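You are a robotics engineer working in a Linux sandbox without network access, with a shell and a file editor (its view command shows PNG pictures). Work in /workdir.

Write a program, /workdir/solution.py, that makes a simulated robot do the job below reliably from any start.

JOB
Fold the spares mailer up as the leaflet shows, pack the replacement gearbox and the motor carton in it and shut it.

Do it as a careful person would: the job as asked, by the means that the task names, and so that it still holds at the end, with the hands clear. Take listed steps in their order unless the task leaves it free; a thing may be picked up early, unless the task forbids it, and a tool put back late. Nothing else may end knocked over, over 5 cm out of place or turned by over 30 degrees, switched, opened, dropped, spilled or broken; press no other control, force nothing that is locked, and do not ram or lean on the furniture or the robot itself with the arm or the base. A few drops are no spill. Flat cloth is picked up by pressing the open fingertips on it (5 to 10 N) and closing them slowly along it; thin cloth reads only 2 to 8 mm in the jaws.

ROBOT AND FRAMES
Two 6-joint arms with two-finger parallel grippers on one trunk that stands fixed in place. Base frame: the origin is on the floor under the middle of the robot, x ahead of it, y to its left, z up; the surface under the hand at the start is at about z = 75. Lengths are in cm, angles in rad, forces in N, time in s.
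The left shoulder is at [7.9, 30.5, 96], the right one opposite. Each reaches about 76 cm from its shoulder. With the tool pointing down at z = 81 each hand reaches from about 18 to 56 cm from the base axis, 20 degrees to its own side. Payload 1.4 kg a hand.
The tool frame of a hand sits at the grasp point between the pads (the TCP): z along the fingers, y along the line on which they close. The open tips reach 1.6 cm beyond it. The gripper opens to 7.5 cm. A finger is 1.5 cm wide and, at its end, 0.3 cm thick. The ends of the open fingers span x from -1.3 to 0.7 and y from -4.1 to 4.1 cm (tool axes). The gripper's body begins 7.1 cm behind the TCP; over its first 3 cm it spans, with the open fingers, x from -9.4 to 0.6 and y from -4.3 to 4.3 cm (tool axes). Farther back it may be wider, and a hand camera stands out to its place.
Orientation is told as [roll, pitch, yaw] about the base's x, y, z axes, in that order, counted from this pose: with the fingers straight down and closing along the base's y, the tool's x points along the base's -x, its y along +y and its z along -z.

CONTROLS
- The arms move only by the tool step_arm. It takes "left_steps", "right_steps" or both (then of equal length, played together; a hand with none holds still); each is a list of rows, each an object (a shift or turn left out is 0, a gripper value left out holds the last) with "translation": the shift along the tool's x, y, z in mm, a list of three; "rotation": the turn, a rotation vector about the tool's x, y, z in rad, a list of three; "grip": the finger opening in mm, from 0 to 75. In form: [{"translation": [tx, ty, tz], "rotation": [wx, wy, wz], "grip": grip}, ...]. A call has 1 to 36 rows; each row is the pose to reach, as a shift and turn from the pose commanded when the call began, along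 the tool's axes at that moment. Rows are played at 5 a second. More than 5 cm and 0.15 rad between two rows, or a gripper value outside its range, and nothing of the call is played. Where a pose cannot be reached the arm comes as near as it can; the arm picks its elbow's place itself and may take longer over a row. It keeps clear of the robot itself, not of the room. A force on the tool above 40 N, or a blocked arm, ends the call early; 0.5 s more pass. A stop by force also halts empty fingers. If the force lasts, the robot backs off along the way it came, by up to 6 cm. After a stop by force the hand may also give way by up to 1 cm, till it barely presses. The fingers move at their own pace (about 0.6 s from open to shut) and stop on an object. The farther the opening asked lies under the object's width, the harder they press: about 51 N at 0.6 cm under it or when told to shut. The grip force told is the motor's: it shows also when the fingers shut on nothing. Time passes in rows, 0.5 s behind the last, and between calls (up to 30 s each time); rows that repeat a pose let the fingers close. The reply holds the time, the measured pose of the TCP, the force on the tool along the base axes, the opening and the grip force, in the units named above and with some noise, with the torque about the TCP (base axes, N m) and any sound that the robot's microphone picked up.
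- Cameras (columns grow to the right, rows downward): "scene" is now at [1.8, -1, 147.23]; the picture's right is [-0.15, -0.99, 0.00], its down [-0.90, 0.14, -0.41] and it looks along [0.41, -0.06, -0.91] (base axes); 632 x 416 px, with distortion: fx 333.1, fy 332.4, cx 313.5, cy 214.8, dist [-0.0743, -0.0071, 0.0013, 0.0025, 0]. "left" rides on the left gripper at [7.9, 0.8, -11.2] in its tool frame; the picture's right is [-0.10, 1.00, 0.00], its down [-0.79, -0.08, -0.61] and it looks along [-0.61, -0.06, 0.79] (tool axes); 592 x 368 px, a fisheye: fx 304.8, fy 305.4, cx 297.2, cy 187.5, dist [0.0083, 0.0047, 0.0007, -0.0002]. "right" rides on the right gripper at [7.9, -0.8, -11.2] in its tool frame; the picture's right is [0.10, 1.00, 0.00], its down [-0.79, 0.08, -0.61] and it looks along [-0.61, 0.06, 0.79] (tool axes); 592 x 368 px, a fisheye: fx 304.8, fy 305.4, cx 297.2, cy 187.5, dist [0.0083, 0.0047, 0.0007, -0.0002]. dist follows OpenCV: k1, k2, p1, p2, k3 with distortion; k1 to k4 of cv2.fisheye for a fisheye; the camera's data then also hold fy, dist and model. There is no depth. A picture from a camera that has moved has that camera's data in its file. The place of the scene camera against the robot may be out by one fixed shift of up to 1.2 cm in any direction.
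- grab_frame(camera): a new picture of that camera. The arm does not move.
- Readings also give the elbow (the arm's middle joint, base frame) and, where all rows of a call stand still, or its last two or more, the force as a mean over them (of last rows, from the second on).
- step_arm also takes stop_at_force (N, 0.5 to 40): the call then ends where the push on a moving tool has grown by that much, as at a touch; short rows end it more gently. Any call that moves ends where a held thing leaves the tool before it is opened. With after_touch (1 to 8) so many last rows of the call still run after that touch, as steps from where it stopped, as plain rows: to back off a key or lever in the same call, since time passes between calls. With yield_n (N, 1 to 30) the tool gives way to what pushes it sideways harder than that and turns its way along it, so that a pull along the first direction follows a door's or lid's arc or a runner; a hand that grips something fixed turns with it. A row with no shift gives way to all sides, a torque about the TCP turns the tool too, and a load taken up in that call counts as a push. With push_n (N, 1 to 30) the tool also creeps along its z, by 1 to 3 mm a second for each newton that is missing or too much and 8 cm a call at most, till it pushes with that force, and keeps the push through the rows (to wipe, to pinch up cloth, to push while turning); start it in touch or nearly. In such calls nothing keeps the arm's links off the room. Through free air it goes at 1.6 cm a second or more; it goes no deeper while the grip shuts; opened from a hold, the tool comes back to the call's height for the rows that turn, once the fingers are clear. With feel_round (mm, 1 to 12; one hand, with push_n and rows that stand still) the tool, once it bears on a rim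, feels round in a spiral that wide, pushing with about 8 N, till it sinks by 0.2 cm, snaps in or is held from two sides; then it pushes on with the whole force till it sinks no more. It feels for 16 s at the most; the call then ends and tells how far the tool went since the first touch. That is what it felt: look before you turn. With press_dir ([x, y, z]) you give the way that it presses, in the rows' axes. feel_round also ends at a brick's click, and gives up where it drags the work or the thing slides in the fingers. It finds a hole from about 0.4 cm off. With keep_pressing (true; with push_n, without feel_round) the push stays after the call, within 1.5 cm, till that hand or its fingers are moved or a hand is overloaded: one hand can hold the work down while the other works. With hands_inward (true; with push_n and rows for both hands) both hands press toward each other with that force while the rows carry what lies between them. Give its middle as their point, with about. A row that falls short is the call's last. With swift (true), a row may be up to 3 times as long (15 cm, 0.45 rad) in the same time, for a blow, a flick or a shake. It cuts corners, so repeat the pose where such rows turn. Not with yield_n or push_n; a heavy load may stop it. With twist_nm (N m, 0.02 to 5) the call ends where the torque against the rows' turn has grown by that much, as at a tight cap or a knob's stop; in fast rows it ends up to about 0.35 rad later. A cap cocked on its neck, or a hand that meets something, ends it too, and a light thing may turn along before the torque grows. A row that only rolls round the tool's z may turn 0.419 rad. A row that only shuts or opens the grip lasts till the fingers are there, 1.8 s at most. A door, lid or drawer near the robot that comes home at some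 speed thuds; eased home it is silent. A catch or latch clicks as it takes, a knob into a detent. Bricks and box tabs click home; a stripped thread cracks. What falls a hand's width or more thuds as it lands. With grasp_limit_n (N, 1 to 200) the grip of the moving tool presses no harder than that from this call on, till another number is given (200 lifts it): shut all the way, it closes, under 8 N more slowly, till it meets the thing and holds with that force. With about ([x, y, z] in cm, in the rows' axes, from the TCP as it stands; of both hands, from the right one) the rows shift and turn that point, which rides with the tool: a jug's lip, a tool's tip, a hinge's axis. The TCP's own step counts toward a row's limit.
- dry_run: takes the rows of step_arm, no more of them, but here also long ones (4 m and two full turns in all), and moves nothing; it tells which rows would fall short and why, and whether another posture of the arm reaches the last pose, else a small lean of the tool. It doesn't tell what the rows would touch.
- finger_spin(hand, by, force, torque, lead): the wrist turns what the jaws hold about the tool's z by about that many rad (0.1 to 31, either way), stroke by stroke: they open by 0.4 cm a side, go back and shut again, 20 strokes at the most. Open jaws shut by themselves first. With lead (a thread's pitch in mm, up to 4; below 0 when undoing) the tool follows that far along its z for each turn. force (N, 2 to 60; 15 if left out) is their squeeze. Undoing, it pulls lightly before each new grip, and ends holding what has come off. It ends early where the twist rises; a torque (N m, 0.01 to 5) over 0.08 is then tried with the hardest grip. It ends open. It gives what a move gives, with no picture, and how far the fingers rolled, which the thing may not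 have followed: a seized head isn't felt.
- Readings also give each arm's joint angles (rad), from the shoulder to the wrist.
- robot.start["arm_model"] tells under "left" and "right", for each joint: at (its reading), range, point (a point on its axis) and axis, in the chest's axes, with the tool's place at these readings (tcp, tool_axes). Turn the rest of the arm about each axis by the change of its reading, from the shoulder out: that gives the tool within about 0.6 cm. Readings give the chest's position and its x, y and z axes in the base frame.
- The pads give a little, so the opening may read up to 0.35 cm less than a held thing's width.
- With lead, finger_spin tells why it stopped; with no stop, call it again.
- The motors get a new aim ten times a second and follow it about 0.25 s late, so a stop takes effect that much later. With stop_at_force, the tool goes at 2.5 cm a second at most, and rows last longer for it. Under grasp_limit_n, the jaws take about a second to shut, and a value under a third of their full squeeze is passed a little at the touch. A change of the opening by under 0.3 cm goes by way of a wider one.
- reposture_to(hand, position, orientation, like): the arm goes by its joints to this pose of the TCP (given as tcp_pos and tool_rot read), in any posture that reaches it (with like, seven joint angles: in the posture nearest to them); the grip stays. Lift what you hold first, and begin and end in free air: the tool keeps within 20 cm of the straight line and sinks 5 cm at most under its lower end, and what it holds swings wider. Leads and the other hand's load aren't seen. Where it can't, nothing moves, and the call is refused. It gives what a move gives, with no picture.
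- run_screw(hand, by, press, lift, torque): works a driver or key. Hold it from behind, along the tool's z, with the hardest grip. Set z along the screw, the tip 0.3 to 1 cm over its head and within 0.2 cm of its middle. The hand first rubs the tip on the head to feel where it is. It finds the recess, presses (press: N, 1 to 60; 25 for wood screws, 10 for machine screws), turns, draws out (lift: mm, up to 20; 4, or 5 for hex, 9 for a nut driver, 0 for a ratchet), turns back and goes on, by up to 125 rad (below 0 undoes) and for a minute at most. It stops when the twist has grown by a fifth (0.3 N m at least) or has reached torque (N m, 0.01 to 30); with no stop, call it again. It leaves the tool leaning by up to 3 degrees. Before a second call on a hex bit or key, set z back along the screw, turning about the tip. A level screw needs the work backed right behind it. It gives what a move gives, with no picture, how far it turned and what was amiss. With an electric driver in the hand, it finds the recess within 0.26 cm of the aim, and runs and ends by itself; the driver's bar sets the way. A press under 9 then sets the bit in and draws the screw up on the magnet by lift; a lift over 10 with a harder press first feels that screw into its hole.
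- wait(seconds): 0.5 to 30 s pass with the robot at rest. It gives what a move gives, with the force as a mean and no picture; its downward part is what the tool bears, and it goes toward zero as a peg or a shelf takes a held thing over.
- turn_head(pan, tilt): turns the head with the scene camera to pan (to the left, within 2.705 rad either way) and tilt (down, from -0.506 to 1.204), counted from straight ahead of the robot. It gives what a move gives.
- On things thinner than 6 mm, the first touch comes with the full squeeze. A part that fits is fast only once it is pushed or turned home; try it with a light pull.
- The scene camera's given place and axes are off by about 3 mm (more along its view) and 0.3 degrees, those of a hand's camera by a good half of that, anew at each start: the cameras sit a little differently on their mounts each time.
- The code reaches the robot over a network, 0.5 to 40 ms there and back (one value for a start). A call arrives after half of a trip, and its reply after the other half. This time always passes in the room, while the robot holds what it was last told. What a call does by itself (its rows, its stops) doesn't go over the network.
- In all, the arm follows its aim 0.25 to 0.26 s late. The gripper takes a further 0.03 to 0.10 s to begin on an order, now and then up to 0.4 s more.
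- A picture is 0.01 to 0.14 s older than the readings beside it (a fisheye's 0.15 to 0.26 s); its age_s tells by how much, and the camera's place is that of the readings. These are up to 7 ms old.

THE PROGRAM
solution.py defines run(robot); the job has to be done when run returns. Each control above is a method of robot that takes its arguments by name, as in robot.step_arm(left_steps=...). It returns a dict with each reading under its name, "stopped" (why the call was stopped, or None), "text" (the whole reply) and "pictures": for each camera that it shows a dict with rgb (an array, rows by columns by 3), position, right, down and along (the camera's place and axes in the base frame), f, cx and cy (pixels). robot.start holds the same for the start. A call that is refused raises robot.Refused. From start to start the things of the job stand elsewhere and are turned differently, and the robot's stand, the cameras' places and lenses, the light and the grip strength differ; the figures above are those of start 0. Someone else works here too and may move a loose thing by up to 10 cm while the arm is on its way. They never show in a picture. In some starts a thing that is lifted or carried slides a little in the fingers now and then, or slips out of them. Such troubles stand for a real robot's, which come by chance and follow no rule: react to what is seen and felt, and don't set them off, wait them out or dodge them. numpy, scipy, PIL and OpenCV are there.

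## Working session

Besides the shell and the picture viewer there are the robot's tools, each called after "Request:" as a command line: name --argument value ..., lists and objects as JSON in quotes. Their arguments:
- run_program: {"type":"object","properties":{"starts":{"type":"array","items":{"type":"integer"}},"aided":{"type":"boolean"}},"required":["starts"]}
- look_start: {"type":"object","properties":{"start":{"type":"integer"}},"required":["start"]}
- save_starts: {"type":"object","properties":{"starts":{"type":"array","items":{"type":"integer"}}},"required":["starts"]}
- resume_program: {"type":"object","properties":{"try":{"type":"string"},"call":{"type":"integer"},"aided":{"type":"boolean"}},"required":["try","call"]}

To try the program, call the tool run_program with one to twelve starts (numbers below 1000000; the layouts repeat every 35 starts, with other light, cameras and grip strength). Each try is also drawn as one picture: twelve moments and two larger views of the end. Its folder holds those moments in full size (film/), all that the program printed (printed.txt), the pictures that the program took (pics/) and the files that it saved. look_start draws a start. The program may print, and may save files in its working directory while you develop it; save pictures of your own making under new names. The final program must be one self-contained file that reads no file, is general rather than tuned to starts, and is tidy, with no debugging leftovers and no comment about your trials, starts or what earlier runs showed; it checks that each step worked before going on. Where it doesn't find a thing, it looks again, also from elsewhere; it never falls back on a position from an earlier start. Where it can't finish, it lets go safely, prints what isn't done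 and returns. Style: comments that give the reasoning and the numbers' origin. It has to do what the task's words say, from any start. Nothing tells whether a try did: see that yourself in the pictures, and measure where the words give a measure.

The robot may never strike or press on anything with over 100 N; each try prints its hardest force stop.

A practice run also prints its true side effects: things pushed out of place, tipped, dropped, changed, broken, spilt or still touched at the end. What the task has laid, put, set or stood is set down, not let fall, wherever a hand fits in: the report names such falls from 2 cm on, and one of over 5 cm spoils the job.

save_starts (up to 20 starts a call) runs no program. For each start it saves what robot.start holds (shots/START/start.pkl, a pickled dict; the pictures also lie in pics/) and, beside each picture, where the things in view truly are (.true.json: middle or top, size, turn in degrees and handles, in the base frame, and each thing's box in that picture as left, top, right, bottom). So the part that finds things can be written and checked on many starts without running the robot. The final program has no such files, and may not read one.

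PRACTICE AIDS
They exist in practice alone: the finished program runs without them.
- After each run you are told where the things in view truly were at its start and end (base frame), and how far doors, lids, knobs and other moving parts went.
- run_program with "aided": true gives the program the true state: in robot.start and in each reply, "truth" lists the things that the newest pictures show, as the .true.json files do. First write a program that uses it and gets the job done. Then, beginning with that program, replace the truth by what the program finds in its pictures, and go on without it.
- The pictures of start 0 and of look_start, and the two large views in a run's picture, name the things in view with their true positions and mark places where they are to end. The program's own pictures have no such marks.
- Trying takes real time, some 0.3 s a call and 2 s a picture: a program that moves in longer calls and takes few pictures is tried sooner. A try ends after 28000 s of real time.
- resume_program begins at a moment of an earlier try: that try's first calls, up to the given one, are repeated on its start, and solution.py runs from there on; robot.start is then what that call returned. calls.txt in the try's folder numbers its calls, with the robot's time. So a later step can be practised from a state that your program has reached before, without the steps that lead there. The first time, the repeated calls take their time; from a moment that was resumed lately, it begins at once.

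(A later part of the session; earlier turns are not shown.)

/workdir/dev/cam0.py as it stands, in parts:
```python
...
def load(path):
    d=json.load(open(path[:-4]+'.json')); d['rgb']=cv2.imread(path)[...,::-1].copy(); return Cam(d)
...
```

View /workdir/tmp/m.png

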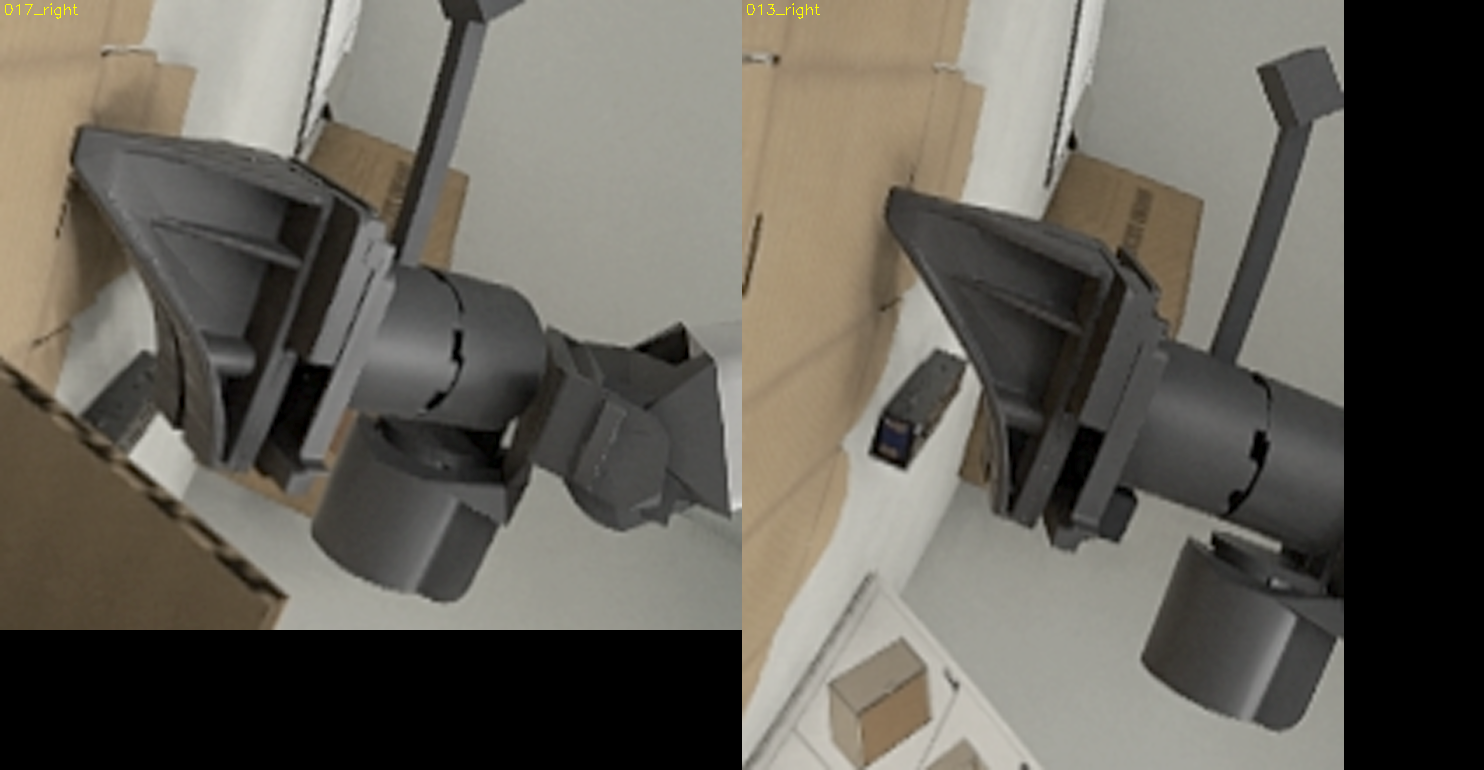

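```bash
cd /workdir && ls -la . dev runs && cat dev/lib0.py
```

```text
.:
total 52
drwxr-xr-x  8 agent agent  4096 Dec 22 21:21 .
drwxr-xr-x 22 root  root   4096 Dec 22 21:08 ..
drwxr-xr-x  2 agent agent  4096 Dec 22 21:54 dev
drwxr-xr-x  2 agent agent  4096 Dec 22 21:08 pics
drwxr-xr-x 14 agent agent  4096 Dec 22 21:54 runs
drwxr-xr-x 37 agent agent  4096 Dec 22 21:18 shots
-rw-r--r--  1 agent agent 14932 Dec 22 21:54 solution.py
drwxr-xr-x  3 agent agent  4096 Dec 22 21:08 start0
drwxr-xr-x  2 agent agent  4096 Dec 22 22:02 tmp

dev:
total 76
drwxr-xr-x 2 agent agent 4096 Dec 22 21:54 .
drwxr-xr-x 8 agent agent 4096 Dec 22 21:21 ..
-rw-r--r-- 1 agent agent  333 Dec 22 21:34 cal24.py
-rw-r--r-- 1 agent agent 2748 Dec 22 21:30 cam0.py
-rw-r--r-- 1 agent agent 1109 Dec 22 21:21 e1.py
-rw-r--r-- 1 agent agent 1475 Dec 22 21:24 e2.py
-rw-r--r-- 1 agent agent 1890 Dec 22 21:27 e3.py
-rw-r--r-- 1 agent agent 1117 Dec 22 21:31 e4.py
-rw-r--r-- 1 agent agent  668 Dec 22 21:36 e5.py
-rw-r--r-- 1 agent agent 1077 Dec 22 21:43 e6.py
-rw-r--r-- 1 agent agent  841 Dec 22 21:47 e7.py
-rw-r--r-- 1 agent agent 1605 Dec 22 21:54 e8.py
-rw-r--r-- 1 agent agent 5805 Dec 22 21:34 fit0.py
-rwxr-xr-x 1 agent agent  174 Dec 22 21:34 last.sh
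-rw-r--r-- 1 agent agent 4526 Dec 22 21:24 lib0.py
-rwxr-xr-x 1 agent agent  109 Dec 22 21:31 mk.sh
-rwxr-xr-x 1 agent agent  799 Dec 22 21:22 mont.py

runs:
total 56
drwxr-xr-x 14 agent agent 4096 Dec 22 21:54 .
drwxr-xr-x  8 agent agent 4096 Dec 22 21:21 ..
drwxr-xr-x  3 agent agent 4096 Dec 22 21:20 003_start24
drwxr-xr-x  4 agent agent 4096 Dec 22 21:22 004_start24
drwxr-xr-x  4 agent agent 4096 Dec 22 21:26 005_start24
drwxr-xr-x  4 agent agent 4096 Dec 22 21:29 006_start24
drwxr-xr-x  4 agent agent 4096 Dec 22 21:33 007_start24
drwxr-xr-x  4 agent agent 4096 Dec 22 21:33 007_start25
drwxr-xr-x  4 agent agent 4096 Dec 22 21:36 008_start24
drwxr-xr-x  4 agent agent 4096 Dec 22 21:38 009_start24
drwxr-xr-x  4 agent agent 4096 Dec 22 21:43 010_start24
drwxr-xr-x  4 agent agent 4096 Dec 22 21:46 011_start24
drwxr-xr-x  4 agent agent 4096 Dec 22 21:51 012_start24
drwxr-xr-x  4 agent agent 4096 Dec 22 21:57 013_start24
import numpy as np, time, pickle
from scipy.spatial.transform import Rotation as Rot
R0 = np.diag([-1.0, 1.0, -1.0])
def rot_of(rpy): return Rot.from_euler('xyz', rpy).as_matrix() @ R0
def rpy_of(R): return Rot.from_matrix(R @ R0.T).as_euler('xyz')
def unit(v): v=np.array(v,float); return v/np.linalg.norm(v)
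def frame(z, x):
    z=unit(z); x=np.array(x,float); x=unit(x-z*(x@z)); return np.column_stack([x,np.cross(z,x),z])
class Bot:
    def __init__(s, robot):
        s.r=robot; s.last=robot.start
        s.cmd={h:s.meas(h) for h in ('left','right')}
        s.grip={h:75 for h in s.cmd}
    def meas(s,h): return np.array(s.last[h+'_tcp_pos'],float), rot_of(s.last[h+'_tool_rot'])
    def go(s, left=None, right=None, step=3.0, ang=0.12, hold=0, **kw):
        tg={h:t for h,t in (('left',left),('right',right)) if t is not None}
        n=1
        for h,t in tg.items():
            p,R=s.cmd[h]
            n=max(n,int(np.ceil(np.linalg.norm(np.array(t[0])-p)/step)),int(np.ceil(Rot.from_matrix(R.T@t[1]).magnitude()/ang)))
        paths={}
        for h,t in tg.items():
            p,R=s.cmd[h]; w=Rot.from_matrix(R.T@t[1]).as_rotvec()
            g=t[2] if len(t)>2 else s.grip[h]
            paths[h]=[(p+(np.array(t[0])-p)*min(1,k/n), R@Rot.from_rotvec(w*min(1,k/n)).as_matrix(), g) for k in range(1,n+1+hold)]
        return s.play(paths,**kw)
    def play(s,paths,**kw):
        n=len(next(iter(paths.values())))
        for i in range(0,n,36):
            a={}
            for h,P in paths.items():
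                p,R=s.cmd[h]
                a[h+'_steps']=[dict(translation=(10*R.T@(q-p)).tolist(),rotation=Rot.from_matrix(R.T@Q).as_rotvec().tolist(),grip=float(g)) for q,Q,g in P[i:i+36]]
            s.last=s.r.step_arm(**a,**kw)
            for h,P in paths.items():
                q,Q,g=P[i:i+36][-1]; s.cmd[h]=(np.array(q,float),Q); s.grip[h]=g
            if s.last['stopped']:
                print('STOP',s.last['stopped'])
                for h in paths: s.cmd[h]=s.meas(h)
                break
        return s.last
    def err(s,h):
        p,R=s.meas(h); q,Q=s.cmd[h]
        return f"{h} t={s.last['t']} p={p} dp={np.round(p-q,2)} dr={np.round(np.degrees(Rot.from_matrix(R@Q.T).as_rotvec()),1)} F={s.last[h+'_force']} w={s.last[h+'_width']}"
LO=np.array([-2.58,-1.536,0.035,-1.536,0.035,-2.059]); HI=np.array([3.019,2.059,3.054,1.536,3.106,2.059])
def Rz(a): c,s=np.cos(a),np.sin(a); return np.array([[c,-s,0],[s,c,0],[0,0,1.]])
def Ry(a): c,s=np.cos(a),np.sin(a); return np.array([[c,0,s],[0,1.,0],[-s,0,c]])
def Rx(a): c,s=np.cos(a),np.sin(a); return np.array([[1.,0,0],[0,c,-s],[0,s,c]])
def fk(h,q,full=False):
    sg=1 if h=='left' else -1
    p0=np.array([6,30.*sg,96]); A=Rz(-sg*q[0]); p1=p0+A@[2,0,0]
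    B=A@Ry(q[1]); p2=p1+B@[0,0,26.4]
    C=B@Ry(q[2]-np.pi/2); p3=p2+C@[24.5,0,6]
    D=C@Ry(q[3]-np.pi/2); p4=p3+D@[0,0,-7.4]
    E=D@Rx(sg*(q[4]-np.pi/2)); F=E@Rz(sg*q[5]); p=p4+F@[-4.4,0,-16.63]
    if full: return p,F@R0,np.array([p0,p1,p2,p3,p4,p4]),np.array([[0,0,-sg],A[:,1],A[:,1],A[:,1],sg*D[:,0],sg*E[:,2]])
    return p,F@R0
def ik(h,p,R):
    sg=1 if h=='left' else -1
    F=R@R0; w=np.asarray(p)-F@[-4.4,0,-16.63]-[6,30*sg,96]
    az=np.arctan2(w[1],w[0]); G=Rz(-az)@F
    pit=np.arctan2(G[0,2],G[2,2]); rol=-np.arcsin(np.clip(G[1,2],-1,1)); yaw=np.arctan2(G[1,0],G[1,1])
    r=np.hypot(w[0],w[1])-2+7.4*np.sin(pit); z=w[2]+7.4*np.cos(pit)
    L1,L2=26.4,np.hypot(24.5,6); d=np.hypot(r,z)
    c=(d*d-L1*L1-L2*L2)/(2*L1*L2); e=np.arccos(np.clip(c,-1,1))
    q2=np.arctan2(r,z)-np.arctan2(L2*np.sin(e),L1+L2*np.cos(e)); q3=e+np.arctan2(6,24.5)
    q=np.array([-sg*az,q2,q3,pit+np.pi-q2-q3,np.pi/2+sg*rol,sg*yaw])
    return q, min((q-LO).min(),(HI-q).min(),(L1+L2-d)/10)
def q6(r,h): return np.delete(np.array(r[h+'_joint angles']),2)
SH={'front wall':'F','back wall':'B','lid':'LID','tuck flap':'T','left front ear':'lfe','right front ear':'rfe','left back ear':'lbe','right back ear':'rbe','left outer wall':'lo','right outer wall':'ro','left wall top':'lt','right wall top':'rt','left inner wall':'li','right inner wall':'ri','left lid wing':'lw','right lid wing':'rw'}
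def tru(r):
    t=r['truth']; t=t['things'] if isinstance(t,dict) else t
    return {x['name']:x for x in t}
def tline(r):
    T=tru(r); o=''
    if 'spares mailer' in T: m=T['spares mailer']; o=f"M{m['centre']} {m['yaw']} tilt{m['tilt']} "
    return o+' '.join(f"{v}={T['spares mailer '+k]['now']:.0f}" for k,v in SH.items() if 'spares mailer '+k in T and abs(T['spares mailer '+k]['now'])>=0.5)
```

```bash
cd /workdir && cat dev/cam0.py dev/fit0.py dev/cal24.py dev/mk.sh dev/last.sh
```

```text
import numpy as np, cv2, json, pickle, glob
from scipy.spatial.transform import Rotation as Rot
class Cam:
    def __init__(s,d):
        s.p=np.array(d['position'],float); A=np.column_stack([d['right'],d['down'],d['along']]); s.R=Rot.from_matrix(A).as_matrix()
        s.f=np.array([d['f'],d['fy']]); s.c=np.array([d['cx'],d['cy']]); s.k=np.array(d['dist']); s.fish=d['model']=='fisheye'; s.rgb=d.get('rgb')
    def pix(s,Q):
        x,y,z=Q[...,0],Q[...,1],Q[...,2]; k=s.k
        if s.fish:
            r=np.hypot(x,y)+1e-9; t=np.arctan2(r,z); t2=t*t
            g=t*(1+t2*(k[0]+t2*(k[1]+t2*(k[2]+t2*k[3]))))/r; u,v=x*g,y*g
        else:
            z=np.maximum(z,1e-3); x=x/z;y=y/z; r2=np.minimum(x*x+y*y,2.5); g=1+r2*(k[0]+r2*(k[1]+r2*k[4]))
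            u=x*g+2*k[2]*x*y+k[3]*(r2+2*x*x); v=y*g+k[2]*(r2+2*y*y)+2*k[3]*x*y
        return np.stack([u,v],-1)*s.f+s.c
    def proj(s,P): return s.pix((np.asarray(P,float)-s.p)@s.R)
    def ray(s,uv):
        uv=np.asarray(uv,float).reshape(-1,1,2); K=np.array([[s.f[0],0,s.c[0]],[0,s.f[1],s.c[1]],[0,0,1]])
        n=(cv2.fisheye.undistortPoints(uv,K,s.k) if s.fish else cv2.undistortPoints(uv,K,s.k)).reshape(-1,2)
        d=np.c_[n,np.ones(len(n))]; return (d/np.linalg.norm(d,axis=1)[:,None])@s.R.T
def load(path):
    d=json.load(open(path[:-4]+'.json')); d['rgb']=cv2.imread(path)[...,::-1].copy(); return Cam(d)
def shot(s):
    d=pickle.load(open(f'/workdir/shots/{s}/start.pkl','rb')); T={}
    for c in ['scene','left','right']:
        for t in json.load(open(f'/workdir/shots/{s}/pics/000_{c}.true.json'))['things']: T[t['name']]=t
    return d,T
CEN={'back wall':(0,7.6),'front wall':(0,-7.57),'left back ear':(-10.5,7.44),'left front ear':(-10.5,-7.44),'right back ear':(10.5,7.44),'right front ear':(10.5,-7.44),'left inner wall':(-18.27,0),'right inner wall':(18.27,0),'left outer wall':(-11.8,0),'right outer wall':(11.8,0),'left wall top':(-15.08,0),'right wall top':(15.08,0),'lid':(0,15.06),'tuck flap':(0,22.12),'left lid wing':(-9.82,15),'right lid wing':(9.82,15)}
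def flat_pose(T):
    a=[0j]; b=[complex(*T['spares mailer']['centre'][:2])]
    for k,v in CEN.items():
        if 'spares mailer '+k in T: a.append(complex(*v)); b.append(complex(*T['spares mailer '+k]['centre'][:2]))
    a=np.array(a);b=np.array(b); r=((b-b.mean())*np.conj(a-a.mean())).sum(); r/=abs(r); t=b.mean()-r*a.mean()
    return np.array([t.real,t.imag,np.angle(r)])
def rect(cam,pose,res=20,ext=(-23,23,-12,26),z=75.25):
    X,Y=np.meshgrid(np.arange(ext[0],ext[1],1/res),np.arange(ext[3],ext[2],-1/res)); c,s=np.cos(pose[2]),np.sin(pose[2])
    uv=cam.proj(np.stack([pose[0]+c*X-s*Y,pose[1]+s*X+c*Y,0*X+z],-1)).astype(np.float32)
    return cv2.remap(cam.rgb,uv[...,0],uv[...,1],cv2.INTER_CUBIC)
exec(open('/workdir/dev/lib0.py').read()); exec(open('/workdir/dev/cam0.py').read())
HALF=[(1.1,-10.5),(8.49,-10.5),(8.6,-10.3),(10.3,-10.2),(12.65,-8.7),(12.65,-5.4),None,(12.9,-4.75),(14.72,-4.75),None,(14.9,-4.4),(21.05,-4.1),(21.05,-1.1),None,(21.05,1.1),(21.05,4.1),(14.9,4.4),None,(14.72,4.75),(12.9,4.75),None,(12.65,5.4),(12.65,8.7),(10.3,10.2),None,(9.5,11.25),(10.2,11.7),(11.5,12.9),(12.65,14.6),(12.65,17.1),(7.9,18.85),None,(7.25,19.7),(7.25,22.65),(7.08,23.5),(6.6,24.2),(5.9,24.68),(5.05,24.85),(0,24.85)]
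def outline(step=0.4):
    P=[];N=[];I=[]
    for i,(a,b) in enumerate(zip(HALF,HALF[1:])):
        if a is None or b is None: continue
        a=np.array(a);b=np.array(b);L=np.linalg.norm(b-a);n=max(1,int(L/step));t=(b-a)/L
        for k in range(n):
            p=a+(b-a)*(k+.5)/n
            for s in (1,-1): P.append([s*p[0],p[1],0.25]);N.append([s*t[1],-t[0],0]);I.append((i,(k+.5)/n))
    return np.array(P),np.array(N),np.array(I)
OP,ON,OI=outline()
def cardness(rgb):
    f=cv2.GaussianBlur(rgb.astype(np.float32),(0,0),0.8); s=f.sum(-1); c=(f[...,0]-f[...,2])/(s+1)
    br=s>0.55*np.percentile(s,90); v=c[br]; lo,hi=np.percentile(v,[8,97])
    for _ in range(5): m=(lo+hi)/2; lo,hi=np.median(v[v<m]),np.median(v[v>=m])
    y=(c-lo)/(hi-lo)*s; y/=np.median(y[br&(c>m)])
    dark=cv2.morphologyEx((s<0.42*np.percentile(s,90)).astype(np.uint8),cv2.MORPH_OPEN,np.ones((9,9),np.uint8))
    return y,cv2.dilate(dark,np.ones((9,9),np.uint8))
def fitcam(cam,pose,draw=None,ranges=(45,30,20,12,8,5,4,4)):
    y,dark=cardness(cam.rgb); M=Rz(pose[2]); P=OP@M.T+[pose[0],pose[1],75]; N=ON@M.T; Tn=np.cross([0,0,1],N)
    p0,Rc=cam.p.copy(),cam.R.copy(); x=np.zeros(6); H,W=y.shape
    def pr(x,P): return cam.pix((P-p0-x[:3])@(Rot.from_rotvec(x[3:]).as_matrix()@Rc))
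    for rg in ranges:
        uv=pr(x,P); t=pr(x,P+0.05*Tn)-uv; t/=np.linalg.norm(t,axis=1)[:,None]; n=np.c_[t[:,1],-t[:,0]]; n*=np.sign(((pr(x,P+0.05*N)-uv)*n).sum(1))[:,None]
        d=np.arange(-rg-3,rg+3.1,0.5); S=(uv[:,None]+d[None,:,None]*n[:,None]).astype(np.float32)
        v=cv2.remap(y,S[...,0],S[...,1],cv2.INTER_LINEAR); bad=cv2.remap(dark,S[...,0],S[...,1],cv2.INTER_NEAREST,borderValue=1)>0
        g=v[:,:-6]-v[:,6:]; g[bad[:,:-6]|bad[:,6:]]=0; dd=d[3:-3]
        k=(np.minimum(g,0.8)*(1-0.4*np.abs(dd)/rg)).argmax(1); i=np.arange(len(k))
        for _ in range(4): k=np.clip(k,1,len(dd)-2); k=k+(g[i,k+1]>g[i,k])-(g[i,k-1]>g[i,k])
        k=np.clip(k,1,len(dd)-2); a,b,c=g[i,k-1],g[i,k],g[i,k+1]; ok=(b>0.3)&(a>0)&(c>0)
        off=dd[k]+0.25*np.clip((a-c)/(a-2*b+c-1e-9),-1,1); tg=(uv+off[:,None]*n)[ok]; n=n[ok]; Q=P[ok]
        for it in range(3):
            f=lambda x:((pr(x,Q)-tg)*n).sum(1); r=f(x); J=np.stack([(f(x+1e-4*e)-r)/1e-4 for e in np.eye(6)],1)
            sg=max(0.7,rg/5); w=1/(1+(r/sg)**2)/sg**2; L=np.diag([1,1,1,100,100,100.])
            x=x-np.linalg.solve(J.T@(w[:,None]*J)+L,J.T@(w*r)+L@x)
    cam.p=p0+x[:3]; cam.R=Rot.from_rotvec(x[3:]).as_matrix()@Rc
    if draw:
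        im=cv2.resize(cam.rgb[...,::-1],None,fx=2,fy=2)
        for u,o in zip(pr(x,P),ok): cv2.circle(im,(int(u[0]*2+1),int(u[1]*2+1)),1,(0,255,0) if o else (0,0,255),-1)
        cv2.imwrite(draw,im)
    return x,ok,np.median(np.abs(r)),tg
def skew(v): return np.array([[0,-v[2],v[1]],[v[2],0,-v[0]],[-v[1],v[0],0]])
def grav(p,R,P,A):
    pts=[(1.47,(P[1]+P[2])/2,2),(0.98,(P[2]+P[3])/2,3),(0.47,(P[3]+P[4])/2,4),(0.4,P[4],5),(0.7,p+R@[-4.4,0,-9],6)]
    return np.array([sum(m*np.cross(c-P[j],[0,0,-.0981])@A[j] for m,c,k in pts if j<k) for j in range(6)])
def basis(h,q):
    p,R,P,A=fk(h,q,True); tip=p+R@[0,0,1.6]; J=np.vstack([np.cross(A,tip-P).T,A.T])/57.3; Z=np.zeros((3,3))
    g=grav(p,R,P,A)-[0,7,5,.5,0,0]
    return np.hstack([J*1.5,np.vstack([R,Z])*.15,np.vstack([Z,R])/57.3*.3,np.vstack([np.eye(3),Z])*1.0,np.vstack([-skew(tip-P[0]),np.eye(3)])[:,:2]/57.3*1.0,(J*g)[:,1:5]*[.1,.1,.5,.5]])
def calib(rec,h):
    X=[];Y=[];w=np.array([10,10,10,300,300,300.])
    for e in rec:
        if e['h']!=h or e['tag'][0]!='p': continue
        x=e['x']; q=q6(e['r'],h); p,R=fk(h,q); X.append(basis(h,q)*w[:,None]); Y.append(w*np.r_[x[:3]+np.cross(x[3:],p+R@[0,0,1.6]-e['p0']),x[3:]])
    X=np.vstack(X);Y=np.concatenate(Y); return np.linalg.solve(X.T@X+np.eye(X.shape[1]),X.T@Y)
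class Lab:
    def __init__(s,robot,cal,fp=None):
        np.set_printoptions(precision=2,suppress=True,linewidth=200)
        s.b=Bot(robot); s.r=robot; s.cal=cal; s.out=open('log.txt','w'); s.t0=time.time()
        s.place(flat_pose(tru(robot.start)) if fp is None else fp)
    def place(s,fp): s.fp=fp; s.c=np.array([*fp[:2],75.]); s.M=Rz(fp[2])
    def pose(s,h,tip,z,x,g=0):
        R=s.M@frame(z,x); t=s.c+s.M@np.array(tip,float); e=basis(h,ik(h,t-R@[0,0,1.6],R)[0])@s.cal[h]
        R=Rot.from_rotvec(-e[3:]).as_matrix()@R; p=t-e[:3]-R@[0,0,1.6]
        if ik(h,p,R)[1]<0: s.say('UNREACH',h,tip,ik(h,p,R))
        return (p,R,g)
    def go(s,L=None,R=None,**kw): return s.b.go(left=L and s.pose('left',*L),right=R and s.pose('right',*R),**kw)
    def path(s,h,P,**kw): return s.b.play({h:[s.pose(h,*p) for p in P]},**kw)
    def tip(s,h):
        p,R=s.b.meas(h); return s.M.T@(p+R@[0,0,1.6]+(basis(h,q6(s.b.last,h))@s.cal[h])[:3]-s.c)
    def say(s,*a): print(*a,file=s.out,flush=True)
    def log(s,n,h='right'):
        r=s.b.last; x=[l for l in r['text'].split('\n') if not l.startswith(('t:','left_','right_','left j','right j','chest','head'))]
        s.say(n,f"t={r['t']} tip={s.tip(h)} F={np.round(s.M.T@r[h+'_force'])} w={r[h+'_width']}|",tline(r),x or '')
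    def see(s,h,fit=False):
        r=s.r.grab_frame(camera=h)
        if fit:
            c=Cam(r['pictures'][h]); p,R=s.b.meas(h); m=c.R.T@(p+R@[0,0,1.6]-c.p); x,ok,e,_=fitcam(c,s.fp); s.say('   seen tip',s.M.T@(c.p+c.R@m-s.c),ok.sum(),round(e,2))
CAL={'left': [-0.188, -0.063, 0.02, 0.911, -0.117, 1.42, -0.161, 0.511, 0.296, -0.303, -0.365, -0.363, 0.449, -0.024, -0.327, 0.249, -0.297, 0.092, 0.25, 0.487, -0.157], 'right': [-0.472, 0.205, 0.552, 2.373, -0.749, 0.1, -1.506, -0.214, 1.953, -0.7, -0.261, 0.053, 1.854, 0.343, 0.062, -0.44, -0.392, -0.127, 0.484, 0.587, -0.478]}
#!/bin/bash
cd /workdir; (cat dev/lib0.py dev/cam0.py; tail -n +2 dev/fit0.py; cat "$@") > solution.py; date
#!/bin/bash
cd /workdir; date; D=$(ls -d runs/*|tail -1); echo $D; cat $D/log.txt;  dev/mont.py tmp/m.png ${1:-3} ${2:-0.8} $(ls $D/pics/*.png | grep -v /000_|tail -${3:-9})
```

View /workdir/start0/pics/000_scene.png

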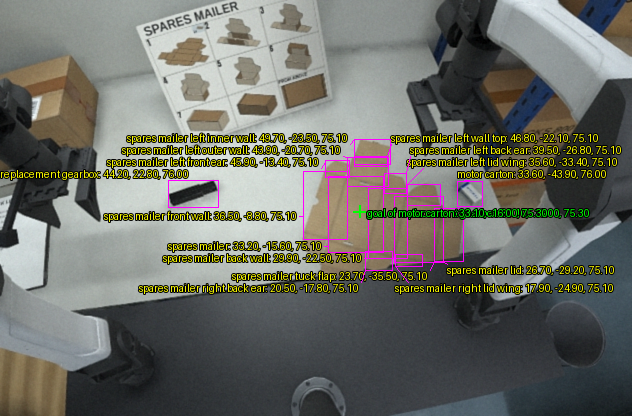

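```bash
cd /workdir && ls tmp pics runs/013_start24 runs/013_start24/pics | head -120; cat dev/e8.py; cat runs/013_start24/log.txt; python3 -c "
import json
d=json.load(open('shots/24/pics/000_scene.true.json'))
for t in d['things']: print(t)
print({k:v for k,v in d.items() if k!='things'})"
```

```text
pics:

runs/013_start24:
calls.txt
film
film.png
log.txt
pics
printed.txt
solution.py

runs/013_start24/pics:
038_scene.json
038_scene.png
041_scene.json
041_scene.png
106_scene.json
106_scene.png

tmp:
007_start24.pkl
007_start25.pkl
avg.png
c.py
f.py
f2.py
f3.py
f_002_right.png
f_003_left.png
f_005_left.png
f_008_right.png
f_013_right.png
f_014_left.png
f_025_right.png
geo.py
grid0.png
grid1.png
grid2.png
grid3.png
k.py
k2.py
m.png
r.py
s0.png
t.py
def run(robot):
    l=Lab(robot,CAL,np.array([38,-1.5,np.radians(-107.2)])); X=[0,-1,0]; D=[0,0,-1]
    def edge():
        T=tru(l.b.last); g=lambda n:T['spares mailer right '+n]
        a=np.radians(np.cumsum([g(n)['now'] for n in ('outer wall','wall top','inner wall')]))
        x0=np.mean([(l.M.T@(np.array(T['spares mailer']['centre'])-l.c))[0]+8.83,(l.M.T@(np.array(g('outer wall')['pivot'])-l.c))[0]])
        L=np.array([5.89,.69,5.64]); return x0+L@np.cos(a)-.125*np.sin(a[2]),.125+L@np.sin(a)+.125*np.cos(a[2]),np.degrees(a[0])
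    def probe(h,z,x,name,ds):
        px=5.5; y=-2.5; key='L' if h=='left' else 'R'
        l.go(**{key:([px,y,15],z,x)}); l.go(**{key:([px,y,11.3],z,x)}); px=8.6; l.say(name)
        for d in ds:
            l.go(**{key:([px,y,12-d],z,x)},step=1); ex,ez,a=edge(); t=l.tip(h); v=frame(z,x).T@(np.array([ex,t[1],ez])-t)+[0,0,1.6]
            l.say('  ',v,round(a,1)); px+=(a-75)*0.2
        l.go(**{key:([px-3,y,12-d],z,x)}); l.go(**{key:([px-3,y,16],z,x)})
    l.go(R=([13,0,4],[-1.3,0,-1],X)); l.go(R=([13,0,16],D,X)); l.see('scene')
    ds=[.7,1.2,2,3,4,5,6,7,7.7,8.4,9,9.6]
    probe('right',D,X,'flank y',ds)
    probe('right',D,[1,0,0],'flank +x',ds)
    l.go(R=([22,0,18],[-.5,0,-1],X),L=([-7,-2,15],[0.8,0,-1],X))
    probe('left',[.6,0,-1],[-1,0,0],'flank -x',ds+[10.2,10.8,11.4])
    l.go(L=([-7,-2,5],[0.8,0,-1],X)); l.go(L=([-7,-2,-3],[0.8,0,-1],X),R=([4,0,16],D,X),step=1.5)
    l.see('scene')
    for x,z in ((13,8),(17,5),(19,2)):
        l.go(R=([5,0,9],D,X)); l.go(R=([x,0,z],D,X),step=2); l.log('rev'); l.go(R=([5,0,9],D,X),step=2); l.log('  free')
flank y
   [ 0.   -0.6   0.55] 75.8
   [ 0.   -0.73  0.11] 74.6
   [ 0.   -0.89 -0.27] 74.6
   [ 0.   -1.04 -1.32] 73.9
   [ 0.   -1.46 -2.33] 72.8
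   [ 0.   -2.   -3.39] 72.4
   [ 0.   -2.3  -4.47] 72.4
   [ 0.   -2.77 -5.43] 72.4
   [ 0.   -3.31 -6.15] 72.4
   [ 0.   -3.93 -6.74] 71.9
   [ 0.   -4.54 -7.42] 71.9
   [ 0.   -5.19 -8.  ] 71.9
flank +x
   [1.25 0.   0.56] 71.9
   [1.78 0.   0.34] 71.9
   [ 2.47  0.   -0.43] 71.9
   [ 3.11  0.   -1.39] 71.9
   [ 3.71  0.   -2.46] 71.9
   [ 4.27  0.   -3.45] 71.9
   [ 4.98  0.   -4.43] 71.9
   [ 5.54  0.   -5.43] 71.9
   [ 6.22  0.   -6.15] 71.9
   [ 6.83  0.   -6.81] 71.9
   [ 7.41  0.   -7.41] 71.9
   [ 8.03  0.   -8.12] 71.8
flank -x
   [-4.16  0.   -2.11] 70.1
   [-5.21  0.   -2.3 ] 70.0
   [-6.66  0.   -2.48] 70.0
   [-8.14  0.   -2.66] 70.0
   [-9.47  0.   -2.93] 70.0
   [-10.81   0.    -2.97] 70.0
   [-11.99   0.    -2.98] 70.0
   [-13.27   0.    -3.12] 70.0
   [-14.39   0.    -3.13] 70.0
   [-14.49   0.    -3.07] 70.0
   [-14.59   0.    -3.05] 70.0
   [-14.66   0.    -3.01] 70.0
   [-14.85   0.    -2.92] 70.1
   [-15.13   0.    -2.8 ] 70.0
   [-15.24   0.    -2.8 ] 70.1
rev t=131.3 tip=[14.22  0.07  7.67] F=[-3.  1. -0.] w=0.0| M[41.4, 1.9, 75.1] -112.0 tilt0 lfe=1 rfe=1 lo=1 ro=50 rt=18 ri=-2 
  free t=132.8 tip=[6.27 0.29 8.99] F=[ 8. -4.  0.] w=0.0| M[41.4, 1.9, 75.1] -112.0 tilt0 lfe=1 rfe=1 lo=1 ro=73 rt=23 
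rev t=135.4 tip=[18.38 -0.13  4.7 ] F=[-2.  3.  2.] w=0.0| M[41.4, 1.9, 75.1] -112.0 tilt0 lfe=1 rfe=1 lo=1 ro=72 rt=23 
  free t=137.4 tip=[6.47 0.19 8.89] F=[ 3. -2. -0.] w=0.0| M[41.4, 1.9, 75.1] -112.0 tilt0 lfe=1 rfe=1 lo=1 ro=72 rt=23 
rev t=140.4 tip=[20.35 -0.01  1.81] F=[-3.  2. -1.] w=0.0| M[41.4, 1.9, 75.1] -112.0 tilt0 lfe=1 rfe=1 lo=1 ro=72 rt=23 
  free t=142.8 tip=[6.4  0.17 8.9 ] F=[ 7. -4.  0.] w=0.0| M[41.4, 1.9, 75.1] -112.0 tilt0 lfe=1 rfe=1 lo=1 ro=73 rt=23 
{'name': 'spares mailer', 'centre': [37.6, -1.3, 75.1], 'size': [17.6, 9.3, 0.3], 'yaw': -107.0, 'tilt': 0, 'foot_top_z': [75.0, 75.3], 'box': [294, 161, 373, 218]}
{'name': 'replacement gearbox', 'centre': [55.8, 15.9, 76.0], 'size': [11.4, 2.6, 2.1], 'yaw': 77.0, 'tilt': 0, 'foot_top_z': [75.0, 77.1], 'box': [255, 109, 298, 132]}
{'name': 'spares mailer inside', 'top': [38.0, -1.4, 75.3], 'size': [13.2, 6.6], 'yaw': -107.0}
{'name': 'motor carton', 'centre': [53.0, -25.1, 76.0], 'size': [5.2, 2.8, 2.0], 'yaw': 6.0, 'tilt': 0, 'foot_top_z': [75.0, 77.0], 'box': [422, 133, 438, 155]}
{'name': 'spares mailer right inner wall', 'centre': [32.2, -18.7, 75.1], 'handles': [[31.6, -20.8, 75.1]], 'moves': 'turns', 'axis': [-0.96, 0.29, 0.0], 'pivot': [33.1, -16.0, 75.1], 'now': -0.0, 'shut_open': [90.0, 0.0], 'box': [387, 196, 421, 236]}
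{'name': 'spares mailer left inner wall', 'centre': [43.0, 16.2, 75.1], 'handles': [[43.6, 18.2, 75.1]], 'moves': 'turns', 'axis': [0.96, -0.29, 0.0], 'pivot': [42.2, 13.5, 75.1], 'now': -0.0, 'shut_open': [90.0, 0.0], 'box': [250, 146, 284, 181]}
{'name': 'clipboard', 'centre': [45.5, 71.0, 75.9], 'size': [22.8, 32.0, 1.8], 'yaw': -84.0, 'tilt': 0, 'foot_top_z': [75.0, 76.8], 'box': [35, 91, 130, 190]}
{'name': 'spares mailer left front ear', 'centre': [33.6, 11.0, 75.1], 'handles': [[34.4, 12.2, 75.1]], 'moves': 'turns', 'axis': [0.96, -0.29, 0.0], 'pivot': [32.8, 9.1, 75.1], 'now': -0.0, 'shut_open': [90.0, 0.0], 'box': [272, 187, 294, 211]}
{'name': 'spares mailer right wall top', 'centre': [33.2, -15.7, 75.1], 'moves': 'turns', 'axis': [-0.96, 0.29, 0.0], 'pivot': [33.3, -15.4, 75.1], 'now': -0.0, 'shut_open': [90.0, 0.0], 'box': [384, 195, 398, 227]}
{'name': 'spares mailer left wall top', 'centre': [42.1, 13.1, 75.1], 'moves': 'turns', 'axis': [0.96, -0.29, 0.0], 'pivot': [42.0, 12.8, 75.1], 'now': -0.0, 'shut_open': [90.0, 0.0], 'box': [270, 152, 286, 180]}
{'name': 'packing box', 'centre': [-7.0, 63.0, 79.0], 'size': [20.0, 14.0, 6.0], 'yaw': 3.0, 'tilt': 0, 'foot_top_z': [76.0, 82.0], 'box': [-35, 282, 72, 398]}
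{'name': 'spares mailer left outer wall', 'centre': [41.1, 10.0, 75.1], 'moves': 'turns', 'axis': [0.96, -0.29, 0.0], 'pivot': [40.2, 7.2, 75.1], 'now': -0.0, 'shut_open': [90.0, 0.0], 'box': [271, 152, 308, 191]}
{'name': 'spares mailer right outer wall', 'centre': [34.1, -12.6, 75.1], 'moves': 'turns', 'axis': [-0.96, 0.29, 0.0], 'pivot': [35.0, -9.7, 75.1], 'now': -0.0, 'shut_open': [90.0, 0.0], 'box': [360, 186, 397, 227]}
{'name': 'packing box lid', 'centre': [-7.5, 72.0, 89.0], 'moves': 'turns', 'axis': [-1.0, -0.05, 0.0], 'pivot': [-7.4, 70.0, 82.0], 'now': 105.0, 'shut_open': [0.0, 120.0], 'box': [-38, 276, 6, 384]}
{'name': 'spares mailer right back ear', 'centre': [41.6, -13.5, 75.1], 'handles': [[40.9, -14.8, 75.1]], 'moves': 'turns', 'axis': [-0.96, 0.29, 0.0], 'pivot': [42.5, -11.6, 75.1], 'now': 0.0, 'shut_open': [90.0, 0.0], 'box': [373, 167, 394, 190]}
{'time_s': 0.0}
```

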